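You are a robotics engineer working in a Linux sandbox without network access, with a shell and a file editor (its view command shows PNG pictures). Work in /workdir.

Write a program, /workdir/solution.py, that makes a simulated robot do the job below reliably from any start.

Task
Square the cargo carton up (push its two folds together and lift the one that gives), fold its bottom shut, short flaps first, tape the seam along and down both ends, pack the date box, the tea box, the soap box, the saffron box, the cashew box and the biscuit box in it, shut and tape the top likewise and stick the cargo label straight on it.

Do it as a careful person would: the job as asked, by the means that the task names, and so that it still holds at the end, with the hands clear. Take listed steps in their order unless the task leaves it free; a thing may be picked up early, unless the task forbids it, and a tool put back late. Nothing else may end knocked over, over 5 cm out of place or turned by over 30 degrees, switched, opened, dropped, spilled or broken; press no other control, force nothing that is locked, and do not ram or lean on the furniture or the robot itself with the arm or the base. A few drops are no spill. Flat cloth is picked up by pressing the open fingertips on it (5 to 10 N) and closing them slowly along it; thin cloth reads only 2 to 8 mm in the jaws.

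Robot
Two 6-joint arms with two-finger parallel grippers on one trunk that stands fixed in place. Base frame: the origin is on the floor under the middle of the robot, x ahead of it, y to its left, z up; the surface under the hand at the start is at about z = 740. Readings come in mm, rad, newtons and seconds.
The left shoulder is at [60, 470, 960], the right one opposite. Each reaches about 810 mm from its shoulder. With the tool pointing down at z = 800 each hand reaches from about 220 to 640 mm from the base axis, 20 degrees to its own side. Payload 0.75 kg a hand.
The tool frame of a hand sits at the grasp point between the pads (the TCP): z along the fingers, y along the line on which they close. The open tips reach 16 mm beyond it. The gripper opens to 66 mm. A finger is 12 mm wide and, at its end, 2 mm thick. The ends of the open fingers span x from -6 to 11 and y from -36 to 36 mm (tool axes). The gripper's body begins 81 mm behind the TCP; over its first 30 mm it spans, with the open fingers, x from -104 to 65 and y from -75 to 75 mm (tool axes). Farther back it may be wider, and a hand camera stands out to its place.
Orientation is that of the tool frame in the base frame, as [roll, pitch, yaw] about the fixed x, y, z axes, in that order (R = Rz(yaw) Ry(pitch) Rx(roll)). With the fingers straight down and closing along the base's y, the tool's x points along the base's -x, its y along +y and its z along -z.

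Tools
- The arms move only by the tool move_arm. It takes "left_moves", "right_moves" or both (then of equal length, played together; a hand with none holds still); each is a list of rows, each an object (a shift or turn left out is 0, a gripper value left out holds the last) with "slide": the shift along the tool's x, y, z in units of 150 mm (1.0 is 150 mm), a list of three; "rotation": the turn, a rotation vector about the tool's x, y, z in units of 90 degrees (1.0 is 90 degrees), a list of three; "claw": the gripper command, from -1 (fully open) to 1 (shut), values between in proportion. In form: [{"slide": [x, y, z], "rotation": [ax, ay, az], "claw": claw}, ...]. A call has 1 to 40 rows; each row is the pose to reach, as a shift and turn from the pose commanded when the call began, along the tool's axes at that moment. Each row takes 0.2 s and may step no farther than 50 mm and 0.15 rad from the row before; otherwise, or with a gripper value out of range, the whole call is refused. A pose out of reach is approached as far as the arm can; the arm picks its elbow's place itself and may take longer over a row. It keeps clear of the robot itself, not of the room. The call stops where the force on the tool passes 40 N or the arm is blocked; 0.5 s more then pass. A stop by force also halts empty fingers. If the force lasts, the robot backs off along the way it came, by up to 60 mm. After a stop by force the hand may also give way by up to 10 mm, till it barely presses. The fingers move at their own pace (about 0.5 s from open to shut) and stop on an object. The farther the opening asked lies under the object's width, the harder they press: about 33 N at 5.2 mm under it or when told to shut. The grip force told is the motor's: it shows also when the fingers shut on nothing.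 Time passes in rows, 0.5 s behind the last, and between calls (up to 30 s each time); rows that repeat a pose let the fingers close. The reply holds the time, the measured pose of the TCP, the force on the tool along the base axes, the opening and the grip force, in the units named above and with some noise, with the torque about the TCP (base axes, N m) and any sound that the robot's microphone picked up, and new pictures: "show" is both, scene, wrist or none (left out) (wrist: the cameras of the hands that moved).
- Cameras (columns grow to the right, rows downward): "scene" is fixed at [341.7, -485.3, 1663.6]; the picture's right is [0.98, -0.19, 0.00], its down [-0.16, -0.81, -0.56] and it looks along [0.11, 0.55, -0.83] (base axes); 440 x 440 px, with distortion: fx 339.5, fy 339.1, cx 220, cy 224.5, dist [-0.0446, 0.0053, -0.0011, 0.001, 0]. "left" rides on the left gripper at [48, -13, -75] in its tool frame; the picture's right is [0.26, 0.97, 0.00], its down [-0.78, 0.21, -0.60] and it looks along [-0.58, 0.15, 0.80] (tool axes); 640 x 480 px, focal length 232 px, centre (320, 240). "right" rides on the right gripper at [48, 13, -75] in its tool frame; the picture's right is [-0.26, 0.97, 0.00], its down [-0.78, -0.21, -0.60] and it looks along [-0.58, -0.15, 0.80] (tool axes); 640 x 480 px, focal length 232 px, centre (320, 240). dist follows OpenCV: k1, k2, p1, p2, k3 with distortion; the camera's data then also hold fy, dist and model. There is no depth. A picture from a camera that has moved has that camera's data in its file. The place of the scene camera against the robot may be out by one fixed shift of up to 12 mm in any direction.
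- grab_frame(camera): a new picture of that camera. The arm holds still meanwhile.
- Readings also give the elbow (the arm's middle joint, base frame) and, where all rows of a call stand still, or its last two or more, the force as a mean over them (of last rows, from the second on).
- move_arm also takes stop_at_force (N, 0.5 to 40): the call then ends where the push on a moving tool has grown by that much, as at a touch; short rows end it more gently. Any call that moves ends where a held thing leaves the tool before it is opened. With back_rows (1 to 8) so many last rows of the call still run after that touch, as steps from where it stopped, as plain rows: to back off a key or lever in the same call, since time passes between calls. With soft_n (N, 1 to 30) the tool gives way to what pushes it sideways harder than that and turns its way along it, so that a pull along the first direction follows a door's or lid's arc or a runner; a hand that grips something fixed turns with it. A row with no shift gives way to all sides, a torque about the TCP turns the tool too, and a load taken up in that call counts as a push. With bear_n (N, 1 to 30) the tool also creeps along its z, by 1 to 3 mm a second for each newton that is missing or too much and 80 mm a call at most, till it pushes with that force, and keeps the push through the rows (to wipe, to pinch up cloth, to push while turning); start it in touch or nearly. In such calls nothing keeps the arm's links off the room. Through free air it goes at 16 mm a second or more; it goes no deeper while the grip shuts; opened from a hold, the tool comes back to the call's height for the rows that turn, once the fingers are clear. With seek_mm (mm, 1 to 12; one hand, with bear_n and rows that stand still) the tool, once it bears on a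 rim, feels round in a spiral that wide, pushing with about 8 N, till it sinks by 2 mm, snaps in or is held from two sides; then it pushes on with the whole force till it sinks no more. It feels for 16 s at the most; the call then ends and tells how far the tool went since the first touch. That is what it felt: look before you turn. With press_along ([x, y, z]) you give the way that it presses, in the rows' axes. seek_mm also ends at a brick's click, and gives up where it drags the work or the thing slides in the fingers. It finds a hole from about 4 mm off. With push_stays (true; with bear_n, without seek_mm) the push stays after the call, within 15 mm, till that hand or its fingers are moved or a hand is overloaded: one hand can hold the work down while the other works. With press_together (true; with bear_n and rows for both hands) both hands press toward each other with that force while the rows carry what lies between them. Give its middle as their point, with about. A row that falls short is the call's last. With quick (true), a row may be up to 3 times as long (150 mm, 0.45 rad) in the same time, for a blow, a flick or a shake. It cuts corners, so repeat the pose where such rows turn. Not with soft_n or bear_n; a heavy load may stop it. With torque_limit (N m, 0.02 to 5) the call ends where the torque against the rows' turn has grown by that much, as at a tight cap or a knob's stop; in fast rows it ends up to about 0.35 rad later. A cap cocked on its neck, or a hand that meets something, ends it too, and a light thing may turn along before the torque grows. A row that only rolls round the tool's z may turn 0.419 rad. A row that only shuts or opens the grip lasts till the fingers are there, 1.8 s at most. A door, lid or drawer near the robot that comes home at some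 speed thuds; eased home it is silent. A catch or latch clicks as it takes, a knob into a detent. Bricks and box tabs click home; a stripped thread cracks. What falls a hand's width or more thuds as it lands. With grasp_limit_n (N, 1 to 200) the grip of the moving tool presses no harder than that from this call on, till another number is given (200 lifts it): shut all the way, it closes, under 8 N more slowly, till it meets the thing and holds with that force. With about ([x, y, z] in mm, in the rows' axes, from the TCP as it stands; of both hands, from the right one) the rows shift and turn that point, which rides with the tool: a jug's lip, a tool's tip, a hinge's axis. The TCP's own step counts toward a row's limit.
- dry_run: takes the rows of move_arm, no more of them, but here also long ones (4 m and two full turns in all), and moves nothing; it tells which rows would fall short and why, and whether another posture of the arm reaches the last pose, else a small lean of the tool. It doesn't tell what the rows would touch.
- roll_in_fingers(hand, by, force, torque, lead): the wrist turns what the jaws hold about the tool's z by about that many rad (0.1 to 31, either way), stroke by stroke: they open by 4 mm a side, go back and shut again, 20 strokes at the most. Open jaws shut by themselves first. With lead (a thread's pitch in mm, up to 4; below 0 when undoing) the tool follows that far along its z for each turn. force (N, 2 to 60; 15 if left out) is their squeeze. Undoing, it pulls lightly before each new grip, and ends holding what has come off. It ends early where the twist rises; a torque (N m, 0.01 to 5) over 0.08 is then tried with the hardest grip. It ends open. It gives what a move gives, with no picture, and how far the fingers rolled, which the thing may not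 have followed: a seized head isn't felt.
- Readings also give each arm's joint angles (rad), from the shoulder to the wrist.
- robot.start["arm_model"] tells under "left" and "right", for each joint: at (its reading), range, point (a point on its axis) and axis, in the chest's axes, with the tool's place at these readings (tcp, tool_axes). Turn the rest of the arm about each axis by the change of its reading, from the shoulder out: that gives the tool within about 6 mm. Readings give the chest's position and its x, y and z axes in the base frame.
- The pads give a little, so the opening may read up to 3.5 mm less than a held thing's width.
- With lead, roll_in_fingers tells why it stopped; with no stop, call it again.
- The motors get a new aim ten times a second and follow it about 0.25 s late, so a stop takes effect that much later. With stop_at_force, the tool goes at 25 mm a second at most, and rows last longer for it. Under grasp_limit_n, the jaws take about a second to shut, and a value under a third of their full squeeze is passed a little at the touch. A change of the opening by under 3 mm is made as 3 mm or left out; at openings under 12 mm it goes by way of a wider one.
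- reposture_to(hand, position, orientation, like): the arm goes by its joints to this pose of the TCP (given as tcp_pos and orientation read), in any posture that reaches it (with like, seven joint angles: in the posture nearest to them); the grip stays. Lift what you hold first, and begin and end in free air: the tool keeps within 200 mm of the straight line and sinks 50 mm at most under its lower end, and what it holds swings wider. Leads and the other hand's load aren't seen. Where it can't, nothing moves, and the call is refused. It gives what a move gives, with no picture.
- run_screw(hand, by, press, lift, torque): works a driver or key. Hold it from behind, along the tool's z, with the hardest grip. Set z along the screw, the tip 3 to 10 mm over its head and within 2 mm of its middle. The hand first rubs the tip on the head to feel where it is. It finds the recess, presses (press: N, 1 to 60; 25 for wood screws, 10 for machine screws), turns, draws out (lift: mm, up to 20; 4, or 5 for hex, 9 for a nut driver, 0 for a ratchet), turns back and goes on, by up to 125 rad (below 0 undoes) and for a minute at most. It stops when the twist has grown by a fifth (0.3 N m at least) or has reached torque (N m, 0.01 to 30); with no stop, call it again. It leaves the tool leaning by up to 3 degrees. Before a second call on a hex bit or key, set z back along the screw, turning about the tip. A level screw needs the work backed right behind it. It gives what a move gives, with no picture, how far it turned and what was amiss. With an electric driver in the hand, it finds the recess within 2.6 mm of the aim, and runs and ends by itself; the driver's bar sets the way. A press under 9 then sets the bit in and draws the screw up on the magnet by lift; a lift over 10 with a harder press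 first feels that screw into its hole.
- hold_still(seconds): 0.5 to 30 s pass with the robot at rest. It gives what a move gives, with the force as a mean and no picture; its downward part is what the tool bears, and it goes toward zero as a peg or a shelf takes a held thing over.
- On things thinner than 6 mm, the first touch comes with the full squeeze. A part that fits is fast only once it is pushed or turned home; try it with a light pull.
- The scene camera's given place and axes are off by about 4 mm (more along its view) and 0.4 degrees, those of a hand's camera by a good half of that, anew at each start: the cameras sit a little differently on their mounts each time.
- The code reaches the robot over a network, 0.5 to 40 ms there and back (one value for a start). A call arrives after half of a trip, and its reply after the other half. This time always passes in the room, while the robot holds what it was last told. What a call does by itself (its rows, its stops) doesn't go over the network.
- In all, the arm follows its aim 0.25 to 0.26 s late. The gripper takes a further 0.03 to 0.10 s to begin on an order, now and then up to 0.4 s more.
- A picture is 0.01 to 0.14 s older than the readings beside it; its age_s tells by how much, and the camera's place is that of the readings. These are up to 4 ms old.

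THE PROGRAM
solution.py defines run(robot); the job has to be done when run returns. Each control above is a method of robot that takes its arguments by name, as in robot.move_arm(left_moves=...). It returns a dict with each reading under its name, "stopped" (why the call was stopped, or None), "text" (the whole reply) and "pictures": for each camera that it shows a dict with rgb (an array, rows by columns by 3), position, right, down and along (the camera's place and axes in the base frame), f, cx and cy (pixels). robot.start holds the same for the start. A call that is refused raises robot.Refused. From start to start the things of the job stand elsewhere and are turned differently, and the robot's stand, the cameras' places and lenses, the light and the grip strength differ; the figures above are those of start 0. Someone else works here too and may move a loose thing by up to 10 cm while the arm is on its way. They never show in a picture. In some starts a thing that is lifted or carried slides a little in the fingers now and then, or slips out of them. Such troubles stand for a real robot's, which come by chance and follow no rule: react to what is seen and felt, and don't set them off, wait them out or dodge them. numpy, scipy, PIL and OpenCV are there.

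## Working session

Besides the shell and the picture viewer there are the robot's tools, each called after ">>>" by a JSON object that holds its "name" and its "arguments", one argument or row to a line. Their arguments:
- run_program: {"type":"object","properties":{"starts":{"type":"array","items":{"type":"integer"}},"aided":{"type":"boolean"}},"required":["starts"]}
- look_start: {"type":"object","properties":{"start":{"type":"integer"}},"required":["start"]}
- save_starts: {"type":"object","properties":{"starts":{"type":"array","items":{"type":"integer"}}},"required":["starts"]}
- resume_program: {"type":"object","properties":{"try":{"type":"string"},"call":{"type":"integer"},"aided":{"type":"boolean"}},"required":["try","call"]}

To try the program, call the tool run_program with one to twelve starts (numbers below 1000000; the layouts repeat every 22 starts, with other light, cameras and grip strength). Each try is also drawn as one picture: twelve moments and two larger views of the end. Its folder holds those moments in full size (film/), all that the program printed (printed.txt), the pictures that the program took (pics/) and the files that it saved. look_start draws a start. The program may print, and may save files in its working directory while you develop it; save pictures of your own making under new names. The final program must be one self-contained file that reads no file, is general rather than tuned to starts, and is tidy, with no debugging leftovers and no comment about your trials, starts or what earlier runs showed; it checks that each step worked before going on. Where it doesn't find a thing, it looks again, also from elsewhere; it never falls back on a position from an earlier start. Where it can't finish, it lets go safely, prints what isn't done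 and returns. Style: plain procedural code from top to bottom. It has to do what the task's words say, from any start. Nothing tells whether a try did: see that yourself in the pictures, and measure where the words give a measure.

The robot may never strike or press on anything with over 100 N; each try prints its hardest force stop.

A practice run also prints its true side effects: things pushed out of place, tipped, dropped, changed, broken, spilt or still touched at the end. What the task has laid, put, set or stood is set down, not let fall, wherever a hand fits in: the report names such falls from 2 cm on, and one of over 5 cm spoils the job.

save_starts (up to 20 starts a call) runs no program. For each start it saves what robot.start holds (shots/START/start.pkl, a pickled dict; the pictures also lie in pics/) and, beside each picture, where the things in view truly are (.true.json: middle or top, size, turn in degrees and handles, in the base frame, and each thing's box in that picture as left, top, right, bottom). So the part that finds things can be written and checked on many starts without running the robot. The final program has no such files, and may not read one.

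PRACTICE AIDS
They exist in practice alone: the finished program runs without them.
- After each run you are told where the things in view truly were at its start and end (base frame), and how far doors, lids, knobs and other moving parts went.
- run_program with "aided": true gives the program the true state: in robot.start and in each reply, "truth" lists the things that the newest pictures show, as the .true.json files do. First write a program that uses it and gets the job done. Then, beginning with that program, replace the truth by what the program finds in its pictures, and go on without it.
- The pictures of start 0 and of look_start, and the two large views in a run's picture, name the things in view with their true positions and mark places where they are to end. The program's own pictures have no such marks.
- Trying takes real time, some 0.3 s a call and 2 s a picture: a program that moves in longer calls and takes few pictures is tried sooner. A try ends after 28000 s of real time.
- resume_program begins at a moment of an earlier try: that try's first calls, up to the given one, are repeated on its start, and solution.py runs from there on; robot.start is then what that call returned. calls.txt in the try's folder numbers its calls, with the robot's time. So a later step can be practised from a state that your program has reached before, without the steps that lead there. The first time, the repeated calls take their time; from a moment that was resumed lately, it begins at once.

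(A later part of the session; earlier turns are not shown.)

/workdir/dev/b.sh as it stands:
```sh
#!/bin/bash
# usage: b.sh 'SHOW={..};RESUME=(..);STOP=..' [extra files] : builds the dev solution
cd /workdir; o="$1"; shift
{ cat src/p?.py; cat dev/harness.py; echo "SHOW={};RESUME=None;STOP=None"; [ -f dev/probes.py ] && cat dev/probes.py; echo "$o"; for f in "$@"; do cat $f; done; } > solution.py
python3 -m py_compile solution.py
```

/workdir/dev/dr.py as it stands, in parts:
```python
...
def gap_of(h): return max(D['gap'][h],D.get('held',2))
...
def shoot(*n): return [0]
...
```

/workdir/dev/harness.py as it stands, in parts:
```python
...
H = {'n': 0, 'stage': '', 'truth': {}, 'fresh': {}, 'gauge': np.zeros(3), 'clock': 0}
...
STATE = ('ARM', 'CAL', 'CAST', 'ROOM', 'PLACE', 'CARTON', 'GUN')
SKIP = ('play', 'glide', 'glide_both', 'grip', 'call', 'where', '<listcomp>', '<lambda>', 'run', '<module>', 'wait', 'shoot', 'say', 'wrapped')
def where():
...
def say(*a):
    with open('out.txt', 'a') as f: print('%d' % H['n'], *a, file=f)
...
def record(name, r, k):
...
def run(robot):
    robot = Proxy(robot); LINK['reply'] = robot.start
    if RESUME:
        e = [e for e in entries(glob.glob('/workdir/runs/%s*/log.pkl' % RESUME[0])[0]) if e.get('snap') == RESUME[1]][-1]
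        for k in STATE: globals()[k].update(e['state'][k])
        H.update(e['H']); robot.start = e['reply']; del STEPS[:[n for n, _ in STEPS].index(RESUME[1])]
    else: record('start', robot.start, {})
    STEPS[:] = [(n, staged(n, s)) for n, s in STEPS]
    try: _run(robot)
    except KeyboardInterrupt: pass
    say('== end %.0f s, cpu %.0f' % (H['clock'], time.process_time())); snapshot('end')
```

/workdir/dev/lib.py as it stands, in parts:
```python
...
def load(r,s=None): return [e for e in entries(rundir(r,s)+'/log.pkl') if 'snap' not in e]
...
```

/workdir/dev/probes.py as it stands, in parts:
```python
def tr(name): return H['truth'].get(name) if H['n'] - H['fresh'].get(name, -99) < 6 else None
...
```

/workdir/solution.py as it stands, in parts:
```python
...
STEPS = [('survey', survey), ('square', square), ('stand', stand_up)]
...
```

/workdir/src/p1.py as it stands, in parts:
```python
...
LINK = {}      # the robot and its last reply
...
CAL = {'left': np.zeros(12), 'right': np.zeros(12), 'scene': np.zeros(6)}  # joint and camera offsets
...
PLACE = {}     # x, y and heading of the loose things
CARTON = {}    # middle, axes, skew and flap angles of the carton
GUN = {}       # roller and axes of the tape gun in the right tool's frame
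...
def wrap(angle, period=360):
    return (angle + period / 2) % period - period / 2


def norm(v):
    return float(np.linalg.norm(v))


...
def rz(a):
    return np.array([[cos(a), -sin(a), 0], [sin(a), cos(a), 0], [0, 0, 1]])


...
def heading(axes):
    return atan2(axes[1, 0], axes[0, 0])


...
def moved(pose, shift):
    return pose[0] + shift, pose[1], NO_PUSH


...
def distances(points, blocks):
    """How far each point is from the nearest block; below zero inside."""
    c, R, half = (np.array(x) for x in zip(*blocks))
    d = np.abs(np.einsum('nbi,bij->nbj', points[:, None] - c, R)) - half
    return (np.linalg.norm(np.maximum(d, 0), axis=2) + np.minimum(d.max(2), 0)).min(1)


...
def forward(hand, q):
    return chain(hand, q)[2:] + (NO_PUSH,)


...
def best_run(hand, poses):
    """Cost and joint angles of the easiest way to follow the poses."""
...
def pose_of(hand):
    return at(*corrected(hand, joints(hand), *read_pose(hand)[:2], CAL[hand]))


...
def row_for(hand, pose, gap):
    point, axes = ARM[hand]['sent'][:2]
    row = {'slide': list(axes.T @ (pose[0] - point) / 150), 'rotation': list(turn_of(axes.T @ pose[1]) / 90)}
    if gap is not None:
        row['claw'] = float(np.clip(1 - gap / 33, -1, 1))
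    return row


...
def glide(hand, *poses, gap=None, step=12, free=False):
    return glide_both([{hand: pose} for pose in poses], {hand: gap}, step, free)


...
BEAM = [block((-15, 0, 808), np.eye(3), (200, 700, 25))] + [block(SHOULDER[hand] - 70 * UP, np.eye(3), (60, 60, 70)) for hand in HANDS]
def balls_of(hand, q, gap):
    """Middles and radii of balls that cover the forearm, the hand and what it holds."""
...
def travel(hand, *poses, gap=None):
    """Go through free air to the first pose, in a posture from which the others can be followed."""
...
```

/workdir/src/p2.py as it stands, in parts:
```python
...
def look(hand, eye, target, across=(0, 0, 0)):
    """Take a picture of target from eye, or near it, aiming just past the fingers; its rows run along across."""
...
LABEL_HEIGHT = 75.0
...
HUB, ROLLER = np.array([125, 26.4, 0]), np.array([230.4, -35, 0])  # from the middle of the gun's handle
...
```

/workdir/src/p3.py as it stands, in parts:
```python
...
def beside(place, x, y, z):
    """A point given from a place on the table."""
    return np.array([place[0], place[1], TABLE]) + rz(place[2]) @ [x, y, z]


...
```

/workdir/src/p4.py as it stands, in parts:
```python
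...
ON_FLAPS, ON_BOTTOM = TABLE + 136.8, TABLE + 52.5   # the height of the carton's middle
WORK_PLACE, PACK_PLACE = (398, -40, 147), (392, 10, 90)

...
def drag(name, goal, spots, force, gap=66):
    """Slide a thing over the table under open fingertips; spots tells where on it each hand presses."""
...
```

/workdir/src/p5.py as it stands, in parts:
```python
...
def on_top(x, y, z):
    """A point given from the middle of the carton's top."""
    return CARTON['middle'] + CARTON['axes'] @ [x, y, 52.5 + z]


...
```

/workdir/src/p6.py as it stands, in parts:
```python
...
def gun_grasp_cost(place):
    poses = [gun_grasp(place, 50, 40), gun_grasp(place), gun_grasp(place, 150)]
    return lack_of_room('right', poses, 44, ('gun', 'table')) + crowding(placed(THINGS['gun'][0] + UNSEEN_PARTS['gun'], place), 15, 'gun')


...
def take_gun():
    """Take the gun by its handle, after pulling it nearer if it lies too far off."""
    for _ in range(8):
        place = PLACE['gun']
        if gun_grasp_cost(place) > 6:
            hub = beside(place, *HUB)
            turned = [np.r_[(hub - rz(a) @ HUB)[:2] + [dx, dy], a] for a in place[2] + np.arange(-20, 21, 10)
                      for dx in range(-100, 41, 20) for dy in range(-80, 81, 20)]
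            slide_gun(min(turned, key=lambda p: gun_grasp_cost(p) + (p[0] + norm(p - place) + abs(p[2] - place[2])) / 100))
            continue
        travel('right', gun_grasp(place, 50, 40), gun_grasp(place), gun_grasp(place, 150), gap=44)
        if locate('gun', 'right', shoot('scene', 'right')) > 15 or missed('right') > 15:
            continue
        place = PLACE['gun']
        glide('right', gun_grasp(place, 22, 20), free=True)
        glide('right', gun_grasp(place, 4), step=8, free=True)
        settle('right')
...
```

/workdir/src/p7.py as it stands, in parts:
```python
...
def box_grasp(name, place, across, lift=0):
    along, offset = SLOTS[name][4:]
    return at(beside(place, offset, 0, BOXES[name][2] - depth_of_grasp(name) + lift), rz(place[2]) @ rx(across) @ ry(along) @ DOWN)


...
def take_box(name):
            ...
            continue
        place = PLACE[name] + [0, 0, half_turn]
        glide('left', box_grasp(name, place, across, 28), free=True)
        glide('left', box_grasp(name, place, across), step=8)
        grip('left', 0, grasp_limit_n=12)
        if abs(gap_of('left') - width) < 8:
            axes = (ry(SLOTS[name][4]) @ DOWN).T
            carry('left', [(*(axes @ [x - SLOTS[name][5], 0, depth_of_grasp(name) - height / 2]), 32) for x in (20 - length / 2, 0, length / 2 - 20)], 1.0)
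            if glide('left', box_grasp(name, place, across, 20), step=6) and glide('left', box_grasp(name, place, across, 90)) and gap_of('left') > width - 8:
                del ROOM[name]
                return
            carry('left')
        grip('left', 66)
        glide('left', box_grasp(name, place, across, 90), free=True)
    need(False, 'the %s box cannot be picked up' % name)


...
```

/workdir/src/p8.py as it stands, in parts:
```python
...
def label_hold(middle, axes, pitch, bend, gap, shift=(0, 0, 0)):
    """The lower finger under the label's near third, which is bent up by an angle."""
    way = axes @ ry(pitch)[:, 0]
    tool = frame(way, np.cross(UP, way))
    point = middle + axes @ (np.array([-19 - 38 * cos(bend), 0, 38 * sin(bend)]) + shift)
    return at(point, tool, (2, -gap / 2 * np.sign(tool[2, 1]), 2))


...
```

```bash
cd /workdir; python3 - <<'E'
p='/workdir/src/p4.py'; s=open(p).read(); s=s.replace("(392, 10, 90)","(398, 10, 90)"); open(p,'w').write(s)
p='/workdir/src/p6.py'; s=open(p).read()
s=s.replace("key=lambda p: gun_grasp_cost(p) + (p[0] + norm(p - place) + abs(p[2] - place[2])) / 100))","key=lambda p: gun_grasp_cost(p + [15, 0, 0]) + (norm(p - place) + abs(p[2] - place[2])) / 50))")
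open(p,'w').write(s)
p='/workdir/src/p7.py'; s=open(p).read()
s=s.replace("""            if glide('left', box_grasp(name, place, across, 20), step=6) and glide('left', box_grasp(name, place, across, 90)) and gap_of('left') > width - 8:
""","""            clear_of_stand = moved(box_grasp(name, place, across, 90), [max(0, 300 - place[0]) / 2, 0, 0])
            if glide('left', box_grasp(name, place, across, 20), step=6) and glide('left', clear_of_stand) and gap_of('left') > width - 8:
""")
open(p,'w').write(s)
p='/workdir/dev/harness.py'; s=open(p).read()
s=s.replace("    else: record('start', robot.start, {})\n","""    else:
        record('start', robot.start, {})
        for k in EXP:
            if norm(np.array(pickle.load(open('/workdir/shots/%d/start.pkl' % k, 'rb'))['right_tcp_pos']) - robot.start['right_tcp_pos']) < 1.5: EXP[k]()
""").replace("'shoot', 'say', 'wrapped')","'shoot', 'say', 'wrapped', 'record', 'roll')")
open(p,'w').write(s)
E
sed -i 's/STOP=None"/STOP=None;EXP={}"/' dev/b.sh
cat >> dev/probes.py <<'E'
def brief(n):
    t = H['truth'].get(n); return t and '%s %s y%.0f t%.0f (%d ago)' % (n[:12], t['centre'], t['yaw'], t['tilt'], H['n'] - H['fresh'][n])
_agree = agreement
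def agreement(*a):
    H['score'] = _agree(*a); return H['score']
_sg = see_gun
def see_gun():
    r = _sg(); t = tr('red tape gun'); p, R, _ = pose_of('right')
    say('gun', GUN['values'], 'score %.2f gap %.0f' % (H['score'], gap_of('right')), t and (R @ GUN['axes']).T @ (p + R @ (GUN['roller'] - GUN['axes'] @ ROLLER) + H['gauge'] - t['handles'][0])); return r
_roll = roll
def roll(*a, **k):
    r = _roll(*a, **k); x = LINK['reply']['text']
    say('roll', np.array(a[-1]).round().astype(int), r.round().astype(int), 'F', (np.array(LINK['reply']['right_wrist_force']) @ CARTON['axes']).round().astype(int), 'rip' * x.count('rip'), 'SNAP' * ('snap' in x)); return r
_share = share_of
def share_of(views, colours, points):
    r = _share(views, colours, points); H.setdefault('shares', []).append(round(float(r), 2)); return r
_th = tape_holds
def tape_holds():
    H['shares'] = []; r = _th(); say('tape', H['shares'][-6:]); return r
_lb = lay_box
def lay_box(n):
    r = _lb(n); shoot('left'); t = H['truth'][n + ' box']
    say('laid', n, r, ((np.array(t['centre']) - H['gauge'] - on_top(0, 0, 0)) @ CARTON['axes']).round(), 'y%.0f t%.0f' % (wrap(t['yaw'] - heading(CARTON['axes']), 180), t['tilt'])); return r
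_tl = take_label
def take_label():
    _tl(); shoot('right', 'scene'); say(brief('cargo label'), pose_of('right')[0], gap_of('right'))
_sl = stick_label
def stick_label():
    _sl(); shoot('scene'); look('left', on_top(80, 0, 230), on_top(0, 20, 0)); t = H['truth']['cargo label']
    say('label', ((np.array(t['centre']) - H['gauge'] - on_top(0, 0, 0)) @ CARTON['axes']).round(), 'y%.1f' % wrap(t['yaw'] - heading(CARTON['axes']) - 90, 180), t['tilt'], t['foot_top_z'])
E
cat > /tmp/x.py <<'E'
def feeder_test():
    def dry(pose):
        q = best_run('right', [pose])[1][0]; P = forward('right', q - CAL['right'][:6]); r = LINK['robot'].robot.dry_run(right_moves=[row_for('right', P, 66)])
        M, R = balls_of('right', q - CAL['right'][:6], 66); M2, R2 = balls_of('right', q, 66)
        say('dry read %.0f true %.0f' % ((distances(M, BEAM) - R).min(), (distances(M2, BEAM) - R2).min()), r['text'][:150].replace('\n', ' '))
    def hold(p, shift): return label_hold(beside(PLACE['label'], 0, 0, LABEL_HEIGHT), rz(PLACE['label'][2]), p, 0, 66, shift)
    travel('right', hold(70, (20, 0, 60)), gap=66)
    for dx in (-25, -17, -10, -3, 4, 11): dry(hold(70, (dx, 0, 0)))
    say(brief('label feeder'))
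    drag('label', PLACE['label'] + [40, 0, 0], {'right': (72, 0, 75)}, 12); say(brief('label feeder'), brief('cargo label'))
    drag('label', PLACE['label'] + [-40, 0, 0], {'right': (72, 0, 75)}, 12); say(brief('label feeder'), brief('cargo label'))
    take_label()
def e3(): STEPS[1:] = [('feeder', feeder_test)]
EXP = {3: e3}
E
dev/b.sh "SHOW={'open_tube':'scene','_flaps':'scene','carry_by_flap':'scene'}" /tmp/x.py
```

```text
(no output)
```

>>> {"name": "run_program", "arguments": {
  "starts": [1,3,8,18,0],
  "aided": true
}}

```text
start 1: the program ran to its end; ended at 543 s after 252 calls; force stops 0; side effects: parcel back bottom is still touched; parcel gun is still touched; picture: runs/083_start1/film.png
truly, at the start (base frame, mm): cargo carton middle [430.0, 120.0, 742.0], turned -99.0 degrees; date box middle [340.0, 359.0, 758.0], turned -89.0 degrees; cargo carton inside top [386.0, 127.0, 828.0], turned -99.0 degrees; tea box middle [338.0, 504.0, 760.0], turned 104.0 degrees; soap box middle [477.0, 490.0, 755.0], turned -65.0 degrees; saffron box middle [623.0, 468.0, 751.0], turned 160.0 degrees; cashew box middle [508.0, 306.0, 759.0], turned 14.0 degrees; biscuit box middle [724.0, 367.0, 757.0], turned -143.0 degrees; cargo label middle [371.0, -295.0, 815.0], turned -60.0 degrees; cargo carton back bottom flap middle [311.0, -34.0, 752.0], turned to 0.0 degrees (shut 90.0, open 0.0); cargo carton right bottom flap middle [310.0, -69.0, 745.0], turned to -0.0 degrees (shut 90.0, open 0.0); cargo carton front bottom flap middle [337.0, 134.0, 742.0], turned to 0.0 degrees (shut 90.0, open 0.0); cargo carton back wall middle [404.0, -48.0, 752.0], turned to 178.0 degrees (shut 90.0, open 0.0); cargo carton left bottom flap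 middle [346.0, 168.0, 749.0], turned to 0.0 degrees (shut 90.0, open 0.0); cargo carton right wall middle [399.0, -83.0, 745.0], turned to 2.0 degrees (shut 90.0, open 0.0); cargo carton left wall middle [435.0, 155.0, 749.0], turned to 2.0 degrees (shut 90.0, open 0.0)
truly, at the end (base frame, mm): cargo carton middle [353.0, -112.0, 876.0], turned -29.0 degrees; date box middle [340.0, 359.0, 758.0], turned -89.0 degrees; cargo carton inside top [396.0, -36.0, 921.0], turned -29.0 degrees; tea box middle [338.0, 504.0, 760.0], turned 104.0 degrees; soap box middle [477.0, 490.0, 755.0], turned -65.0 degrees; saffron box middle [623.0, 468.0, 751.0], turned 160.0 degrees; cashew box middle [508.0, 306.0, 759.0], turned 14.0 degrees; biscuit box middle [724.0, 367.0, 757.0], turned -143.0 degrees; cargo label middle [371.0, -295.0, 815.0], turned -60.0 degrees; cargo carton back bottom flap middle [423.0, -2.0, 927.0], turned to 90.3 degrees (shut 90.0, open 0.0); cargo carton back wall middle [444.0, 36.0, 876.0], turned to 92.3 degrees (shut 90.0, open 0.0); red tape gun middle [218.0, 56.0, 1042.0], turned -34.0 degrees; cargo carton left bottom flap middle [330.0, -1.0, 923.0], turned to 90.0 degrees (shut 90.0, open 0.0); cargo carton front bottom flap middle [375.0, -74.0, 927.0], turned to 90.2 degrees (shut 90.0, open 0.0); cargo carton right bottom flap middle [468.0, -75.0, 923.0], turned to 90.0 degrees (shut 90.0, open 0.0); cargo carton left wall middle [293.0, 22.0, 876.0], turned to 87.7 degrees (shut 90.0, open 0.0)
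truly, parts that move: cargo carton back bottom flap turns from 90 (shut) to 0 (open) degrees: 0 at the start, -2.5 to 90.3 on the way, 90.3 at the end; cargo carton right bottom flap turns from 90 (shut) to 0 (open) degrees: -0 at the start, -0 to 110.9 on the way, 90 at the end; cargo carton front bottom flap turns from 90 (shut) to 0 (open) degrees: 0 at the start, -1.5 to 90.3 on the way, 90.2 at the end; cargo carton back wall turns from 90 (shut) to 0 (open) degrees: 178 at the start, 45 to 178 on the way, 92.3 at the end; cargo carton left bottom flap turns from 90 (shut) to 0 (open) degrees: 0 at the start, 0 to 111.4 on the way, 90 at the end; cargo carton right wall turns from 90 (shut) to 0 (open) degrees: 2 at the start, 2 to 135 on the way, 87.7 at the end; cargo carton left wall turns from 90 (shut) to 0 (open) degrees: 2 at the start, 2 to 109.3 on the way, 87.7 at the end; cargo carton left top flap turns from 90 (shut) to 0 (open) degrees: 0 at the start, 0 to 0 on the way, -0 at the end
Not done: tape1 the roller does not meet the near end

start 3: the program ran to its end; ended at 158 s after 88 calls; force stops 1, the hardest at 40 N; side effects: parcel label is still touched; picture: runs/083_start3/film.png
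truly, at the start (base frame, mm): cargo carton middle [370.0, 135.0, 742.0], turned -90.0 degrees; date box middle [521.0, 504.0, 758.0], turned 2.0 degrees; cargo carton inside top [325.0, 135.0, 828.0], turned -90.0 degrees; tea box middle [239.0, 525.0, 760.0], turned 174.0 degrees; soap box middle [248.0, 326.0, 755.0], turned -170.0 degrees; saffron box middle [358.0, 539.0, 751.0], turned 24.0 degrees; cashew box middle [583.0, 352.0, 759.0], turned -19.0 degrees; biscuit box middle [385.0, 344.0, 757.0], turned 34.0 degrees; cargo label middle [270.0, -265.0, 815.0], turned -90.0 degrees; cargo carton back bottom flap middle [276.0, -35.0, 752.0], turned to 0.0 degrees (shut 90.0, open 0.0); cargo carton back wall middle [370.0, -35.0, 752.0], turned to 178.0 degrees (shut 90.0, open 0.0); cargo carton right bottom flap middle [280.0, -70.0, 745.0], turned to -0.0 degrees (shut 90.0, open 0.0); cargo carton right wall middle [370.0, -70.0, 745.0], turned to 2.0 degrees (shut 90.0, open 0.0); cargo carton front bottom flap middle [276.0, 135.0, 742.0], turned to 0.0 degrees (shut 90.0, open 0.0); cargo carton left bottom flap middle [280.0, 170.0, 749.0], turned to 0.0 degrees (shut 90.0, open 0.0); cargo carton back top flap middle [464.0, -35.0, 752.0], turned to 0.0 degrees (shut 90.0, open 0.0)
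truly, at the end (base frame, mm): date box middle [521.0, 504.0, 758.0], turned 2.0 degrees; cargo carton inside top [325.0, 135.0, 828.0], turned -90.0 degrees; tea box middle [239.0, 525.0, 760.0], turned 174.0 degrees; soap box middle [248.0, 326.0, 755.0], turned -170.0 degrees; saffron box middle [358.0, 539.0, 751.0], turned 24.0 degrees; cashew box middle [583.0, 352.0, 759.0], turned -19.0 degrees; biscuit box middle [385.0, 344.0, 757.0], turned 34.0 degrees; cargo label middle [268.0, -268.0, 946.0], turned -90.0 degrees; label feeder middle [296.0, -265.0, 777.0], turned -90.0 degrees; cargo carton right bottom flap middle [280.0, -70.0, 745.0], turned to -0.0 degrees (shut 90.0, open 0.0); cargo carton back bottom flap middle [276.0, -35.0, 752.0], turned to 0.0 degrees (shut 90.0, open 0.0); cargo carton right wall middle [370.0, -70.0, 745.0], turned to 2.0 degrees (shut 90.0, open 0.0); cargo carton back wall middle [370.0, -35.0, 752.0], turned to 178.0 degrees (shut 90.0, open 0.0); red tape gun middle [523.0, -371.0, 769.0], turned 80.0 degrees; cargo carton left top flap middle [460.0, 170.0, 749.0], turned to 0.0 degrees (shut 90.0, open 0.0); cargo carton right top flap middle [460.0, -70.0, 745.0], turned to -0.0 degrees (shut 90.0, open 0.0)
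truly, parts that move: cargo carton back bottom flap turns from 90 (shut) to 0 (open) degrees: 0 at the start, 0 to 0 on the way, 0 at the end; cargo carton back wall turns from 90 (shut) to 0 (open) degrees: 178 at the start, 178 to 178 on the way, 178 at the end; cargo carton right bottom flap turns from 90 (shut) to 0 (open) degrees: -0 at the start, -0 to -0 on the way, -0 at the end; cargo carton right wall turns from 90 (shut) to 0 (open) degrees: 2 at the start, 2 to 2 on the way, 2 at the end; cargo carton front bottom flap turns from 90 (shut) to 0 (open) degrees: 0 at the start, 0 to 0 on the way, 0 at the end; cargo carton left bottom flap turns from 90 (shut) to 0 (open) degrees: 0 at the start, 0 to 0 on the way, 0 at the end; cargo carton back top flap turns from 90 (shut) to 0 (open) degrees: 0 at the start, 0 to 0 on the way, 0 at the end; cargo carton left wall turns from 90 (shut) to 0 (open) degrees: 2 at the start, 2 to 2 on the way, 2 at the end

start 8: the program ran to its end; ended at 260 s after 121 calls; force stops 0; side effects: parcel is still touched; parcel left bottom is still touched; parcel front bottom is still touched; picture: runs/083_start8/film.png
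truly, at the start (base frame, mm): cargo carton middle [470.0, 135.0, 742.0], turned -90.0 degrees; date box middle [332.0, 373.0, 758.0], turned -104.0 degrees; cargo carton inside top [425.0, 135.0, 828.0], turned -90.0 degrees; tea box middle [381.0, 504.0, 760.0], turned -41.0 degrees; soap box middle [436.0, 312.0, 755.0], turned -176.0 degrees; saffron box middle [507.0, 466.0, 751.0], turned -133.0 degrees; cashew box middle [668.0, 293.0, 759.0], turned -91.0 degrees; biscuit box middle [719.0, 415.0, 757.0], turned 42.0 degrees; cargo label middle [370.0, -265.0, 815.0], turned -90.0 degrees; cargo carton back bottom flap middle [376.0, -35.0, 752.0], turned to 0.0 degrees (shut 90.0, open 0.0); cargo carton back wall middle [470.0, -35.0, 752.0], turned to 178.0 degrees (shut 90.0, open 0.0); cargo carton front bottom flap middle [376.0, 135.0, 742.0], turned to 0.0 degrees (shut 90.0, open 0.0); cargo carton left bottom flap middle [380.0, 170.0, 749.0], turned to 0.0 degrees (shut 90.0, open 0.0); cargo carton left wall middle [470.0, 170.0, 749.0], turned to 2.0 degrees (shut 90.0, open 0.0); label feeder middle [396.0, -265.0, 777.0], turned -90.0 degrees; cargo carton back top flap middle [564.0, -35.0, 752.0], turned to 0.0 degrees (shut 90.0, open 0.0)
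truly, at the end (base frame, mm): cargo carton middle [355.0, -101.0, 876.0], turned -27.0 degrees; date box middle [332.0, 373.0, 758.0], turned -104.0 degrees; cargo carton inside top [395.0, -24.0, 921.0], turned -27.0 degrees; tea box middle [381.0, 504.0, 760.0], turned -41.0 degrees; soap box middle [436.0, 312.0, 755.0], turned -176.0 degrees; saffron box middle [507.0, 466.0, 751.0], turned -133.0 degrees; cashew box middle [668.0, 293.0, 759.0], turned -91.0 degrees; biscuit box middle [719.0, 415.0, 757.0], turned 42.0 degrees; cargo label middle [370.0, -265.0, 815.0], turned -90.0 degrees; cargo carton front bottom flap middle [371.0, -69.0, 951.0], turned to 56.5 degrees (shut 90.0, open 0.0); cargo carton left bottom flap middle [327.0, 9.0, 919.0], turned to 95.0 degrees (shut 90.0, open 0.0); cargo carton back bottom flap middle [434.0, 38.0, 968.0], turned to 19.0 degrees (shut 90.0, open 0.0); cargo carton left wall middle [290.0, 31.0, 876.0], turned to 87.8 degrees (shut 90.0, open 0.0); cargo carton back wall middle [440.0, 50.0, 876.0], turned to 92.2 degrees (shut 90.0, open 0.0); cargo carton right bottom flap middle [468.0, -60.0, 925.0], turned to 88.1 degrees (shut 90.0, open 0.0); cargo carton left top flap middle [290.0, 31.0, 786.0], turned to 0.0 degrees (shut 90.0, open 0.0)
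truly, parts that move: cargo carton back bottom flap turns from 90 (shut) to 0 (open) degrees: 0 at the start, -2.7 to 36.6 on the way, 19 at the end; cargo carton back wall turns from 90 (shut) to 0 (open) degrees: 178 at the start, 45 to 178 on the way, 92.2 at the end; cargo carton front bottom flap turns from 90 (shut) to 0 (open) degrees: 0 at the start, -1.5 to 56.5 on the way, 56.5 at the end; cargo carton left bottom flap turns from 90 (shut) to 0 (open) degrees: 0 at the start, 0 to 113.3 on the way, 95 at the end; cargo carton left wall turns from 90 (shut) to 0 (open) degrees: 2 at the start, 2 to 108.8 on the way, 87.8 at the end; cargo carton back top flap turns from 90 (shut) to 0 (open) degrees: 0 at the start, -2.7 to 0 on the way, -2.7 at the end; cargo carton left top flap turns from 90 (shut) to 0 (open) degrees: 0 at the start, 0 to 0 on the way, 0 at the end; cargo carton front top flap turns from 90 (shut) to 0 (open) degrees: 0 at the start, 0 to 0 on the way, 0 at the end
Not done: shut1 the second long flap does not go down

start 18: the program ran to its end; ended at 563 s after 247 calls; force stops 0; side effects: none; picture: runs/083_start18/film.png
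truly, at the start (base frame, mm): cargo carton middle [383.0, 102.0, 742.0], turned -86.0 degrees; date box middle [331.0, 334.0, 758.0], turned 96.0 degrees; cargo carton inside top [339.0, 99.0, 828.0], turned -86.0 degrees; tea box middle [611.0, 442.0, 760.0], turned 66.0 degrees; soap box middle [308.0, 450.0, 755.0], turned -153.0 degrees; saffron box middle [509.0, 342.0, 751.0], turned -74.0 degrees; cashew box middle [619.0, 307.0, 759.0], turned 99.0 degrees; biscuit box middle [452.0, 475.0, 757.0], turned -20.0 degrees; cargo label middle [292.0, -286.0, 815.0], turned -101.0 degrees; cargo carton back bottom flap middle [300.0, -74.0, 752.0], turned to 0.0 degrees (shut 90.0, open 0.0); cargo carton back wall middle [394.0, -68.0, 752.0], turned to 178.0 degrees (shut 90.0, open 0.0); cargo carton front bottom flap middle [289.0, 96.0, 742.0], turned to 0.0 degrees (shut 90.0, open 0.0); cargo carton left bottom flap middle [291.0, 131.0, 749.0], turned to 0.0 degrees (shut 90.0, open 0.0); cargo carton left wall middle [381.0, 137.0, 749.0], turned to 2.0 degrees (shut 90.0, open 0.0); cargo carton back top flap middle [488.0, -62.0, 752.0], turned to 0.0 degrees (shut 90.0, open 0.0); cargo carton front top flap middle [477.0, 108.0, 742.0], turned to 0.0 degrees (shut 90.0, open 0.0)
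truly, at the end (base frame, mm): cargo carton middle [359.0, -110.0, 876.0], turned -30.0 degrees; date box middle [331.0, 334.0, 758.0], turned 96.0 degrees; cargo carton inside top [403.0, -35.0, 921.0], turned -30.0 degrees; tea box middle [611.0, 442.0, 760.0], turned 66.0 degrees; soap box middle [308.0, 450.0, 755.0], turned -153.0 degrees; saffron box middle [509.0, 342.0, 751.0], turned -74.0 degrees; cashew box middle [619.0, 307.0, 759.0], turned 99.0 degrees; biscuit box middle [452.0, 475.0, 757.0], turned -20.0 degrees; cargo label middle [292.0, -286.0, 815.0], turned -101.0 degrees; cargo carton left bottom flap middle [337.0, 2.0, 923.0], turned to 90.0 degrees (shut 90.0, open 0.0); cargo carton right bottom flap middle [475.0, -75.0, 923.0], turned to 90.0 degrees (shut 90.0, open 0.0); cargo carton right wall middle [511.0, -99.0, 876.0], turned to 87.8 degrees (shut 90.0, open 0.0); cargo carton left wall middle [301.0, 25.0, 876.0], turned to 87.8 degrees (shut 90.0, open 0.0); cargo carton back bottom flap middle [431.0, -1.0, 927.0], turned to 90.3 degrees (shut 90.0, open 0.0); cargo carton front bottom flap middle [381.0, -73.0, 927.0], turned to 90.2 degrees (shut 90.0, open 0.0); cargo carton back wall middle [453.0, 36.0, 876.0], turned to 92.2 degrees (shut 90.0, open 0.0)
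truly, parts that move: cargo carton back bottom flap turns from 90 (shut) to 0 (open) degrees: 0 at the start, -2.6 to 90.3 on the way, 90.3 at the end; cargo carton back wall turns from 90 (shut) to 0 (open) degrees: 178 at the start, 45 to 178 on the way, 92.2 at the end; cargo carton front bottom flap turns from 90 (shut) to 0 (open) degrees: 0 at the start, -1.5 to 90.3 on the way, 90.2 at the end; cargo carton left bottom flap turns from 90 (shut) to 0 (open) degrees: 0 at the start, 0 to 111.5 on the way, 90 at the end; cargo carton left wall turns from 90 (shut) to 0 (open) degrees: 2 at the start, 2 to 135 on the way, 87.8 at the end; cargo carton back top flap turns from 90 (shut) to 0 (open) degrees: 0 at the start, -1.5 to 0.9 on the way, 0.9 at the end; cargo carton front top flap turns from 90 (shut) to 0 (open) degrees: 0 at the start, 0 to 3.1 on the way, 1.1 at the end; cargo carton left top flap turns from 90 (shut) to 0 (open) degrees: 0 at the start, 0 to 0 on the way, 0 at the end
Not done: tape1 the tape is not all along the seam and down both ends

start 0: the program ran to its end; ended at 407 s after 179 calls; force stops 0; side effects: parcel back bottom is still touched; parcel gun is still touched; picture: runs/083_start0/film.png
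truly, at the start (base frame, mm): cargo carton middle [427.0, 107.0, 742.0], turned -73.0 degrees; date box middle [347.0, 339.0, 758.0], turned -76.0 degrees; cargo carton inside top [385.0, 94.0, 828.0], turned -73.0 degrees; tea box middle [352.0, 494.0, 760.0], turned -90.0 degrees; soap box middle [657.0, 161.0, 755.0], turned 98.0 degrees; saffron box middle [480.0, 331.0, 751.0], turned -47.0 degrees; cashew box middle [605.0, 279.0, 759.0], turned 175.0 degrees; biscuit box middle [533.0, 547.0, 757.0], turned 87.0 degrees; cargo label middle [360.0, -310.0, 815.0], turned -65.0 degrees; cargo carton front bottom flap middle [338.0, 80.0, 742.0], turned to 0.0 degrees (shut 90.0, open 0.0); cargo carton left bottom flap middle [331.0, 115.0, 749.0], turned to 0.0 degrees (shut 90.0, open 0.0); cargo carton back bottom flap middle [387.0, -83.0, 752.0], turned to 0.0 degrees (shut 90.0, open 0.0); cargo carton left wall middle [417.0, 141.0, 749.0], turned to 2.0 degrees (shut 90.0, open 0.0); cargo carton back wall middle [477.0, -55.0, 752.0], turned to 178.0 degrees (shut 90.0, open 0.0); cargo carton left top flap middle [503.0, 167.0, 749.0], turned to 0.0 degrees (shut 90.0, open 0.0); cargo carton front top flap middle [517.0, 135.0, 742.0], turned to 0.0 degrees (shut 90.0, open 0.0)
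truly, at the end (base frame, mm): cargo carton middle [350.0, -103.0, 876.0], turned -29.0 degrees; date box middle [347.0, 339.0, 758.0], turned -76.0 degrees; cargo carton inside top [392.0, -27.0, 921.0], turned -29.0 degrees; tea box middle [352.0, 494.0, 760.0], turned -90.0 degrees; soap box middle [657.0, 161.0, 755.0], turned 98.0 degrees; saffron box middle [480.0, 331.0, 751.0], turned -47.0 degrees; cashew box middle [605.0, 279.0, 759.0], turned 175.0 degrees; biscuit box middle [533.0, 547.0, 757.0], turned 87.0 degrees; cargo label middle [360.0, -310.0, 815.0], turned -65.0 degrees; cargo carton back bottom flap middle [419.0, 7.0, 927.0], turned to 90.3 degrees (shut 90.0, open 0.0); cargo carton back wall middle [441.0, 45.0, 876.0], turned to 92.3 degrees (shut 90.0, open 0.0); red tape gun middle [222.0, 68.0, 1041.0], turned -31.0 degrees; cargo carton left bottom flap middle [326.0, 8.0, 923.0], turned to 90.0 degrees (shut 90.0, open 0.0); cargo carton front bottom flap middle [371.0, -65.0, 927.0], turned to 90.2 degrees (shut 90.0, open 0.0); cargo carton right bottom flap middle [465.0, -66.0, 923.0], turned to 90.0 degrees (shut 90.0, open 0.0); cargo carton left wall middle [289.0, 31.0, 876.0], turned to 87.7 degrees (shut 90.0, open 0.0)
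truly, parts that move: cargo carton front bottom flap turns from 90 (shut) to 0 (open) degrees: 0 at the start, -1.5 to 90.3 on the way, 90.2 at the end; cargo carton left bottom flap turns from 90 (shut) to 0 (open) degrees: 0 at the start, 0 to 112.8 on the way, 90 at the end; cargo carton back bottom flap turns from 90 (shut) to 0 (open) degrees: 0 at the start, -2.4 to 90.3 on the way, 90.3 at the end; cargo carton left wall turns from 90 (shut) to 0 (open) degrees: 2 at the start, 2 to 108.5 on the way, 87.7 at the end; cargo carton back wall turns from 90 (shut) to 0 (open) degrees: 178 at the start, 45 to 178 on the way, 92.3 at the end; cargo carton left top flap turns from 90 (shut) to 0 (open) degrees: 0 at the start, 0 to 0 on the way, -0 at the end; cargo carton front top flap turns from 90 (shut) to 0 (open) degrees: 0 at the start, 0 to 4 on the way, 3.4 at the end; cargo carton back top flap turns from 90 (shut) to 0 (open) degrees: 0 at the start, -2 to 0.6 on the way, 0.6 at the end
Not done: tape1 the roller does not meet the near end
```

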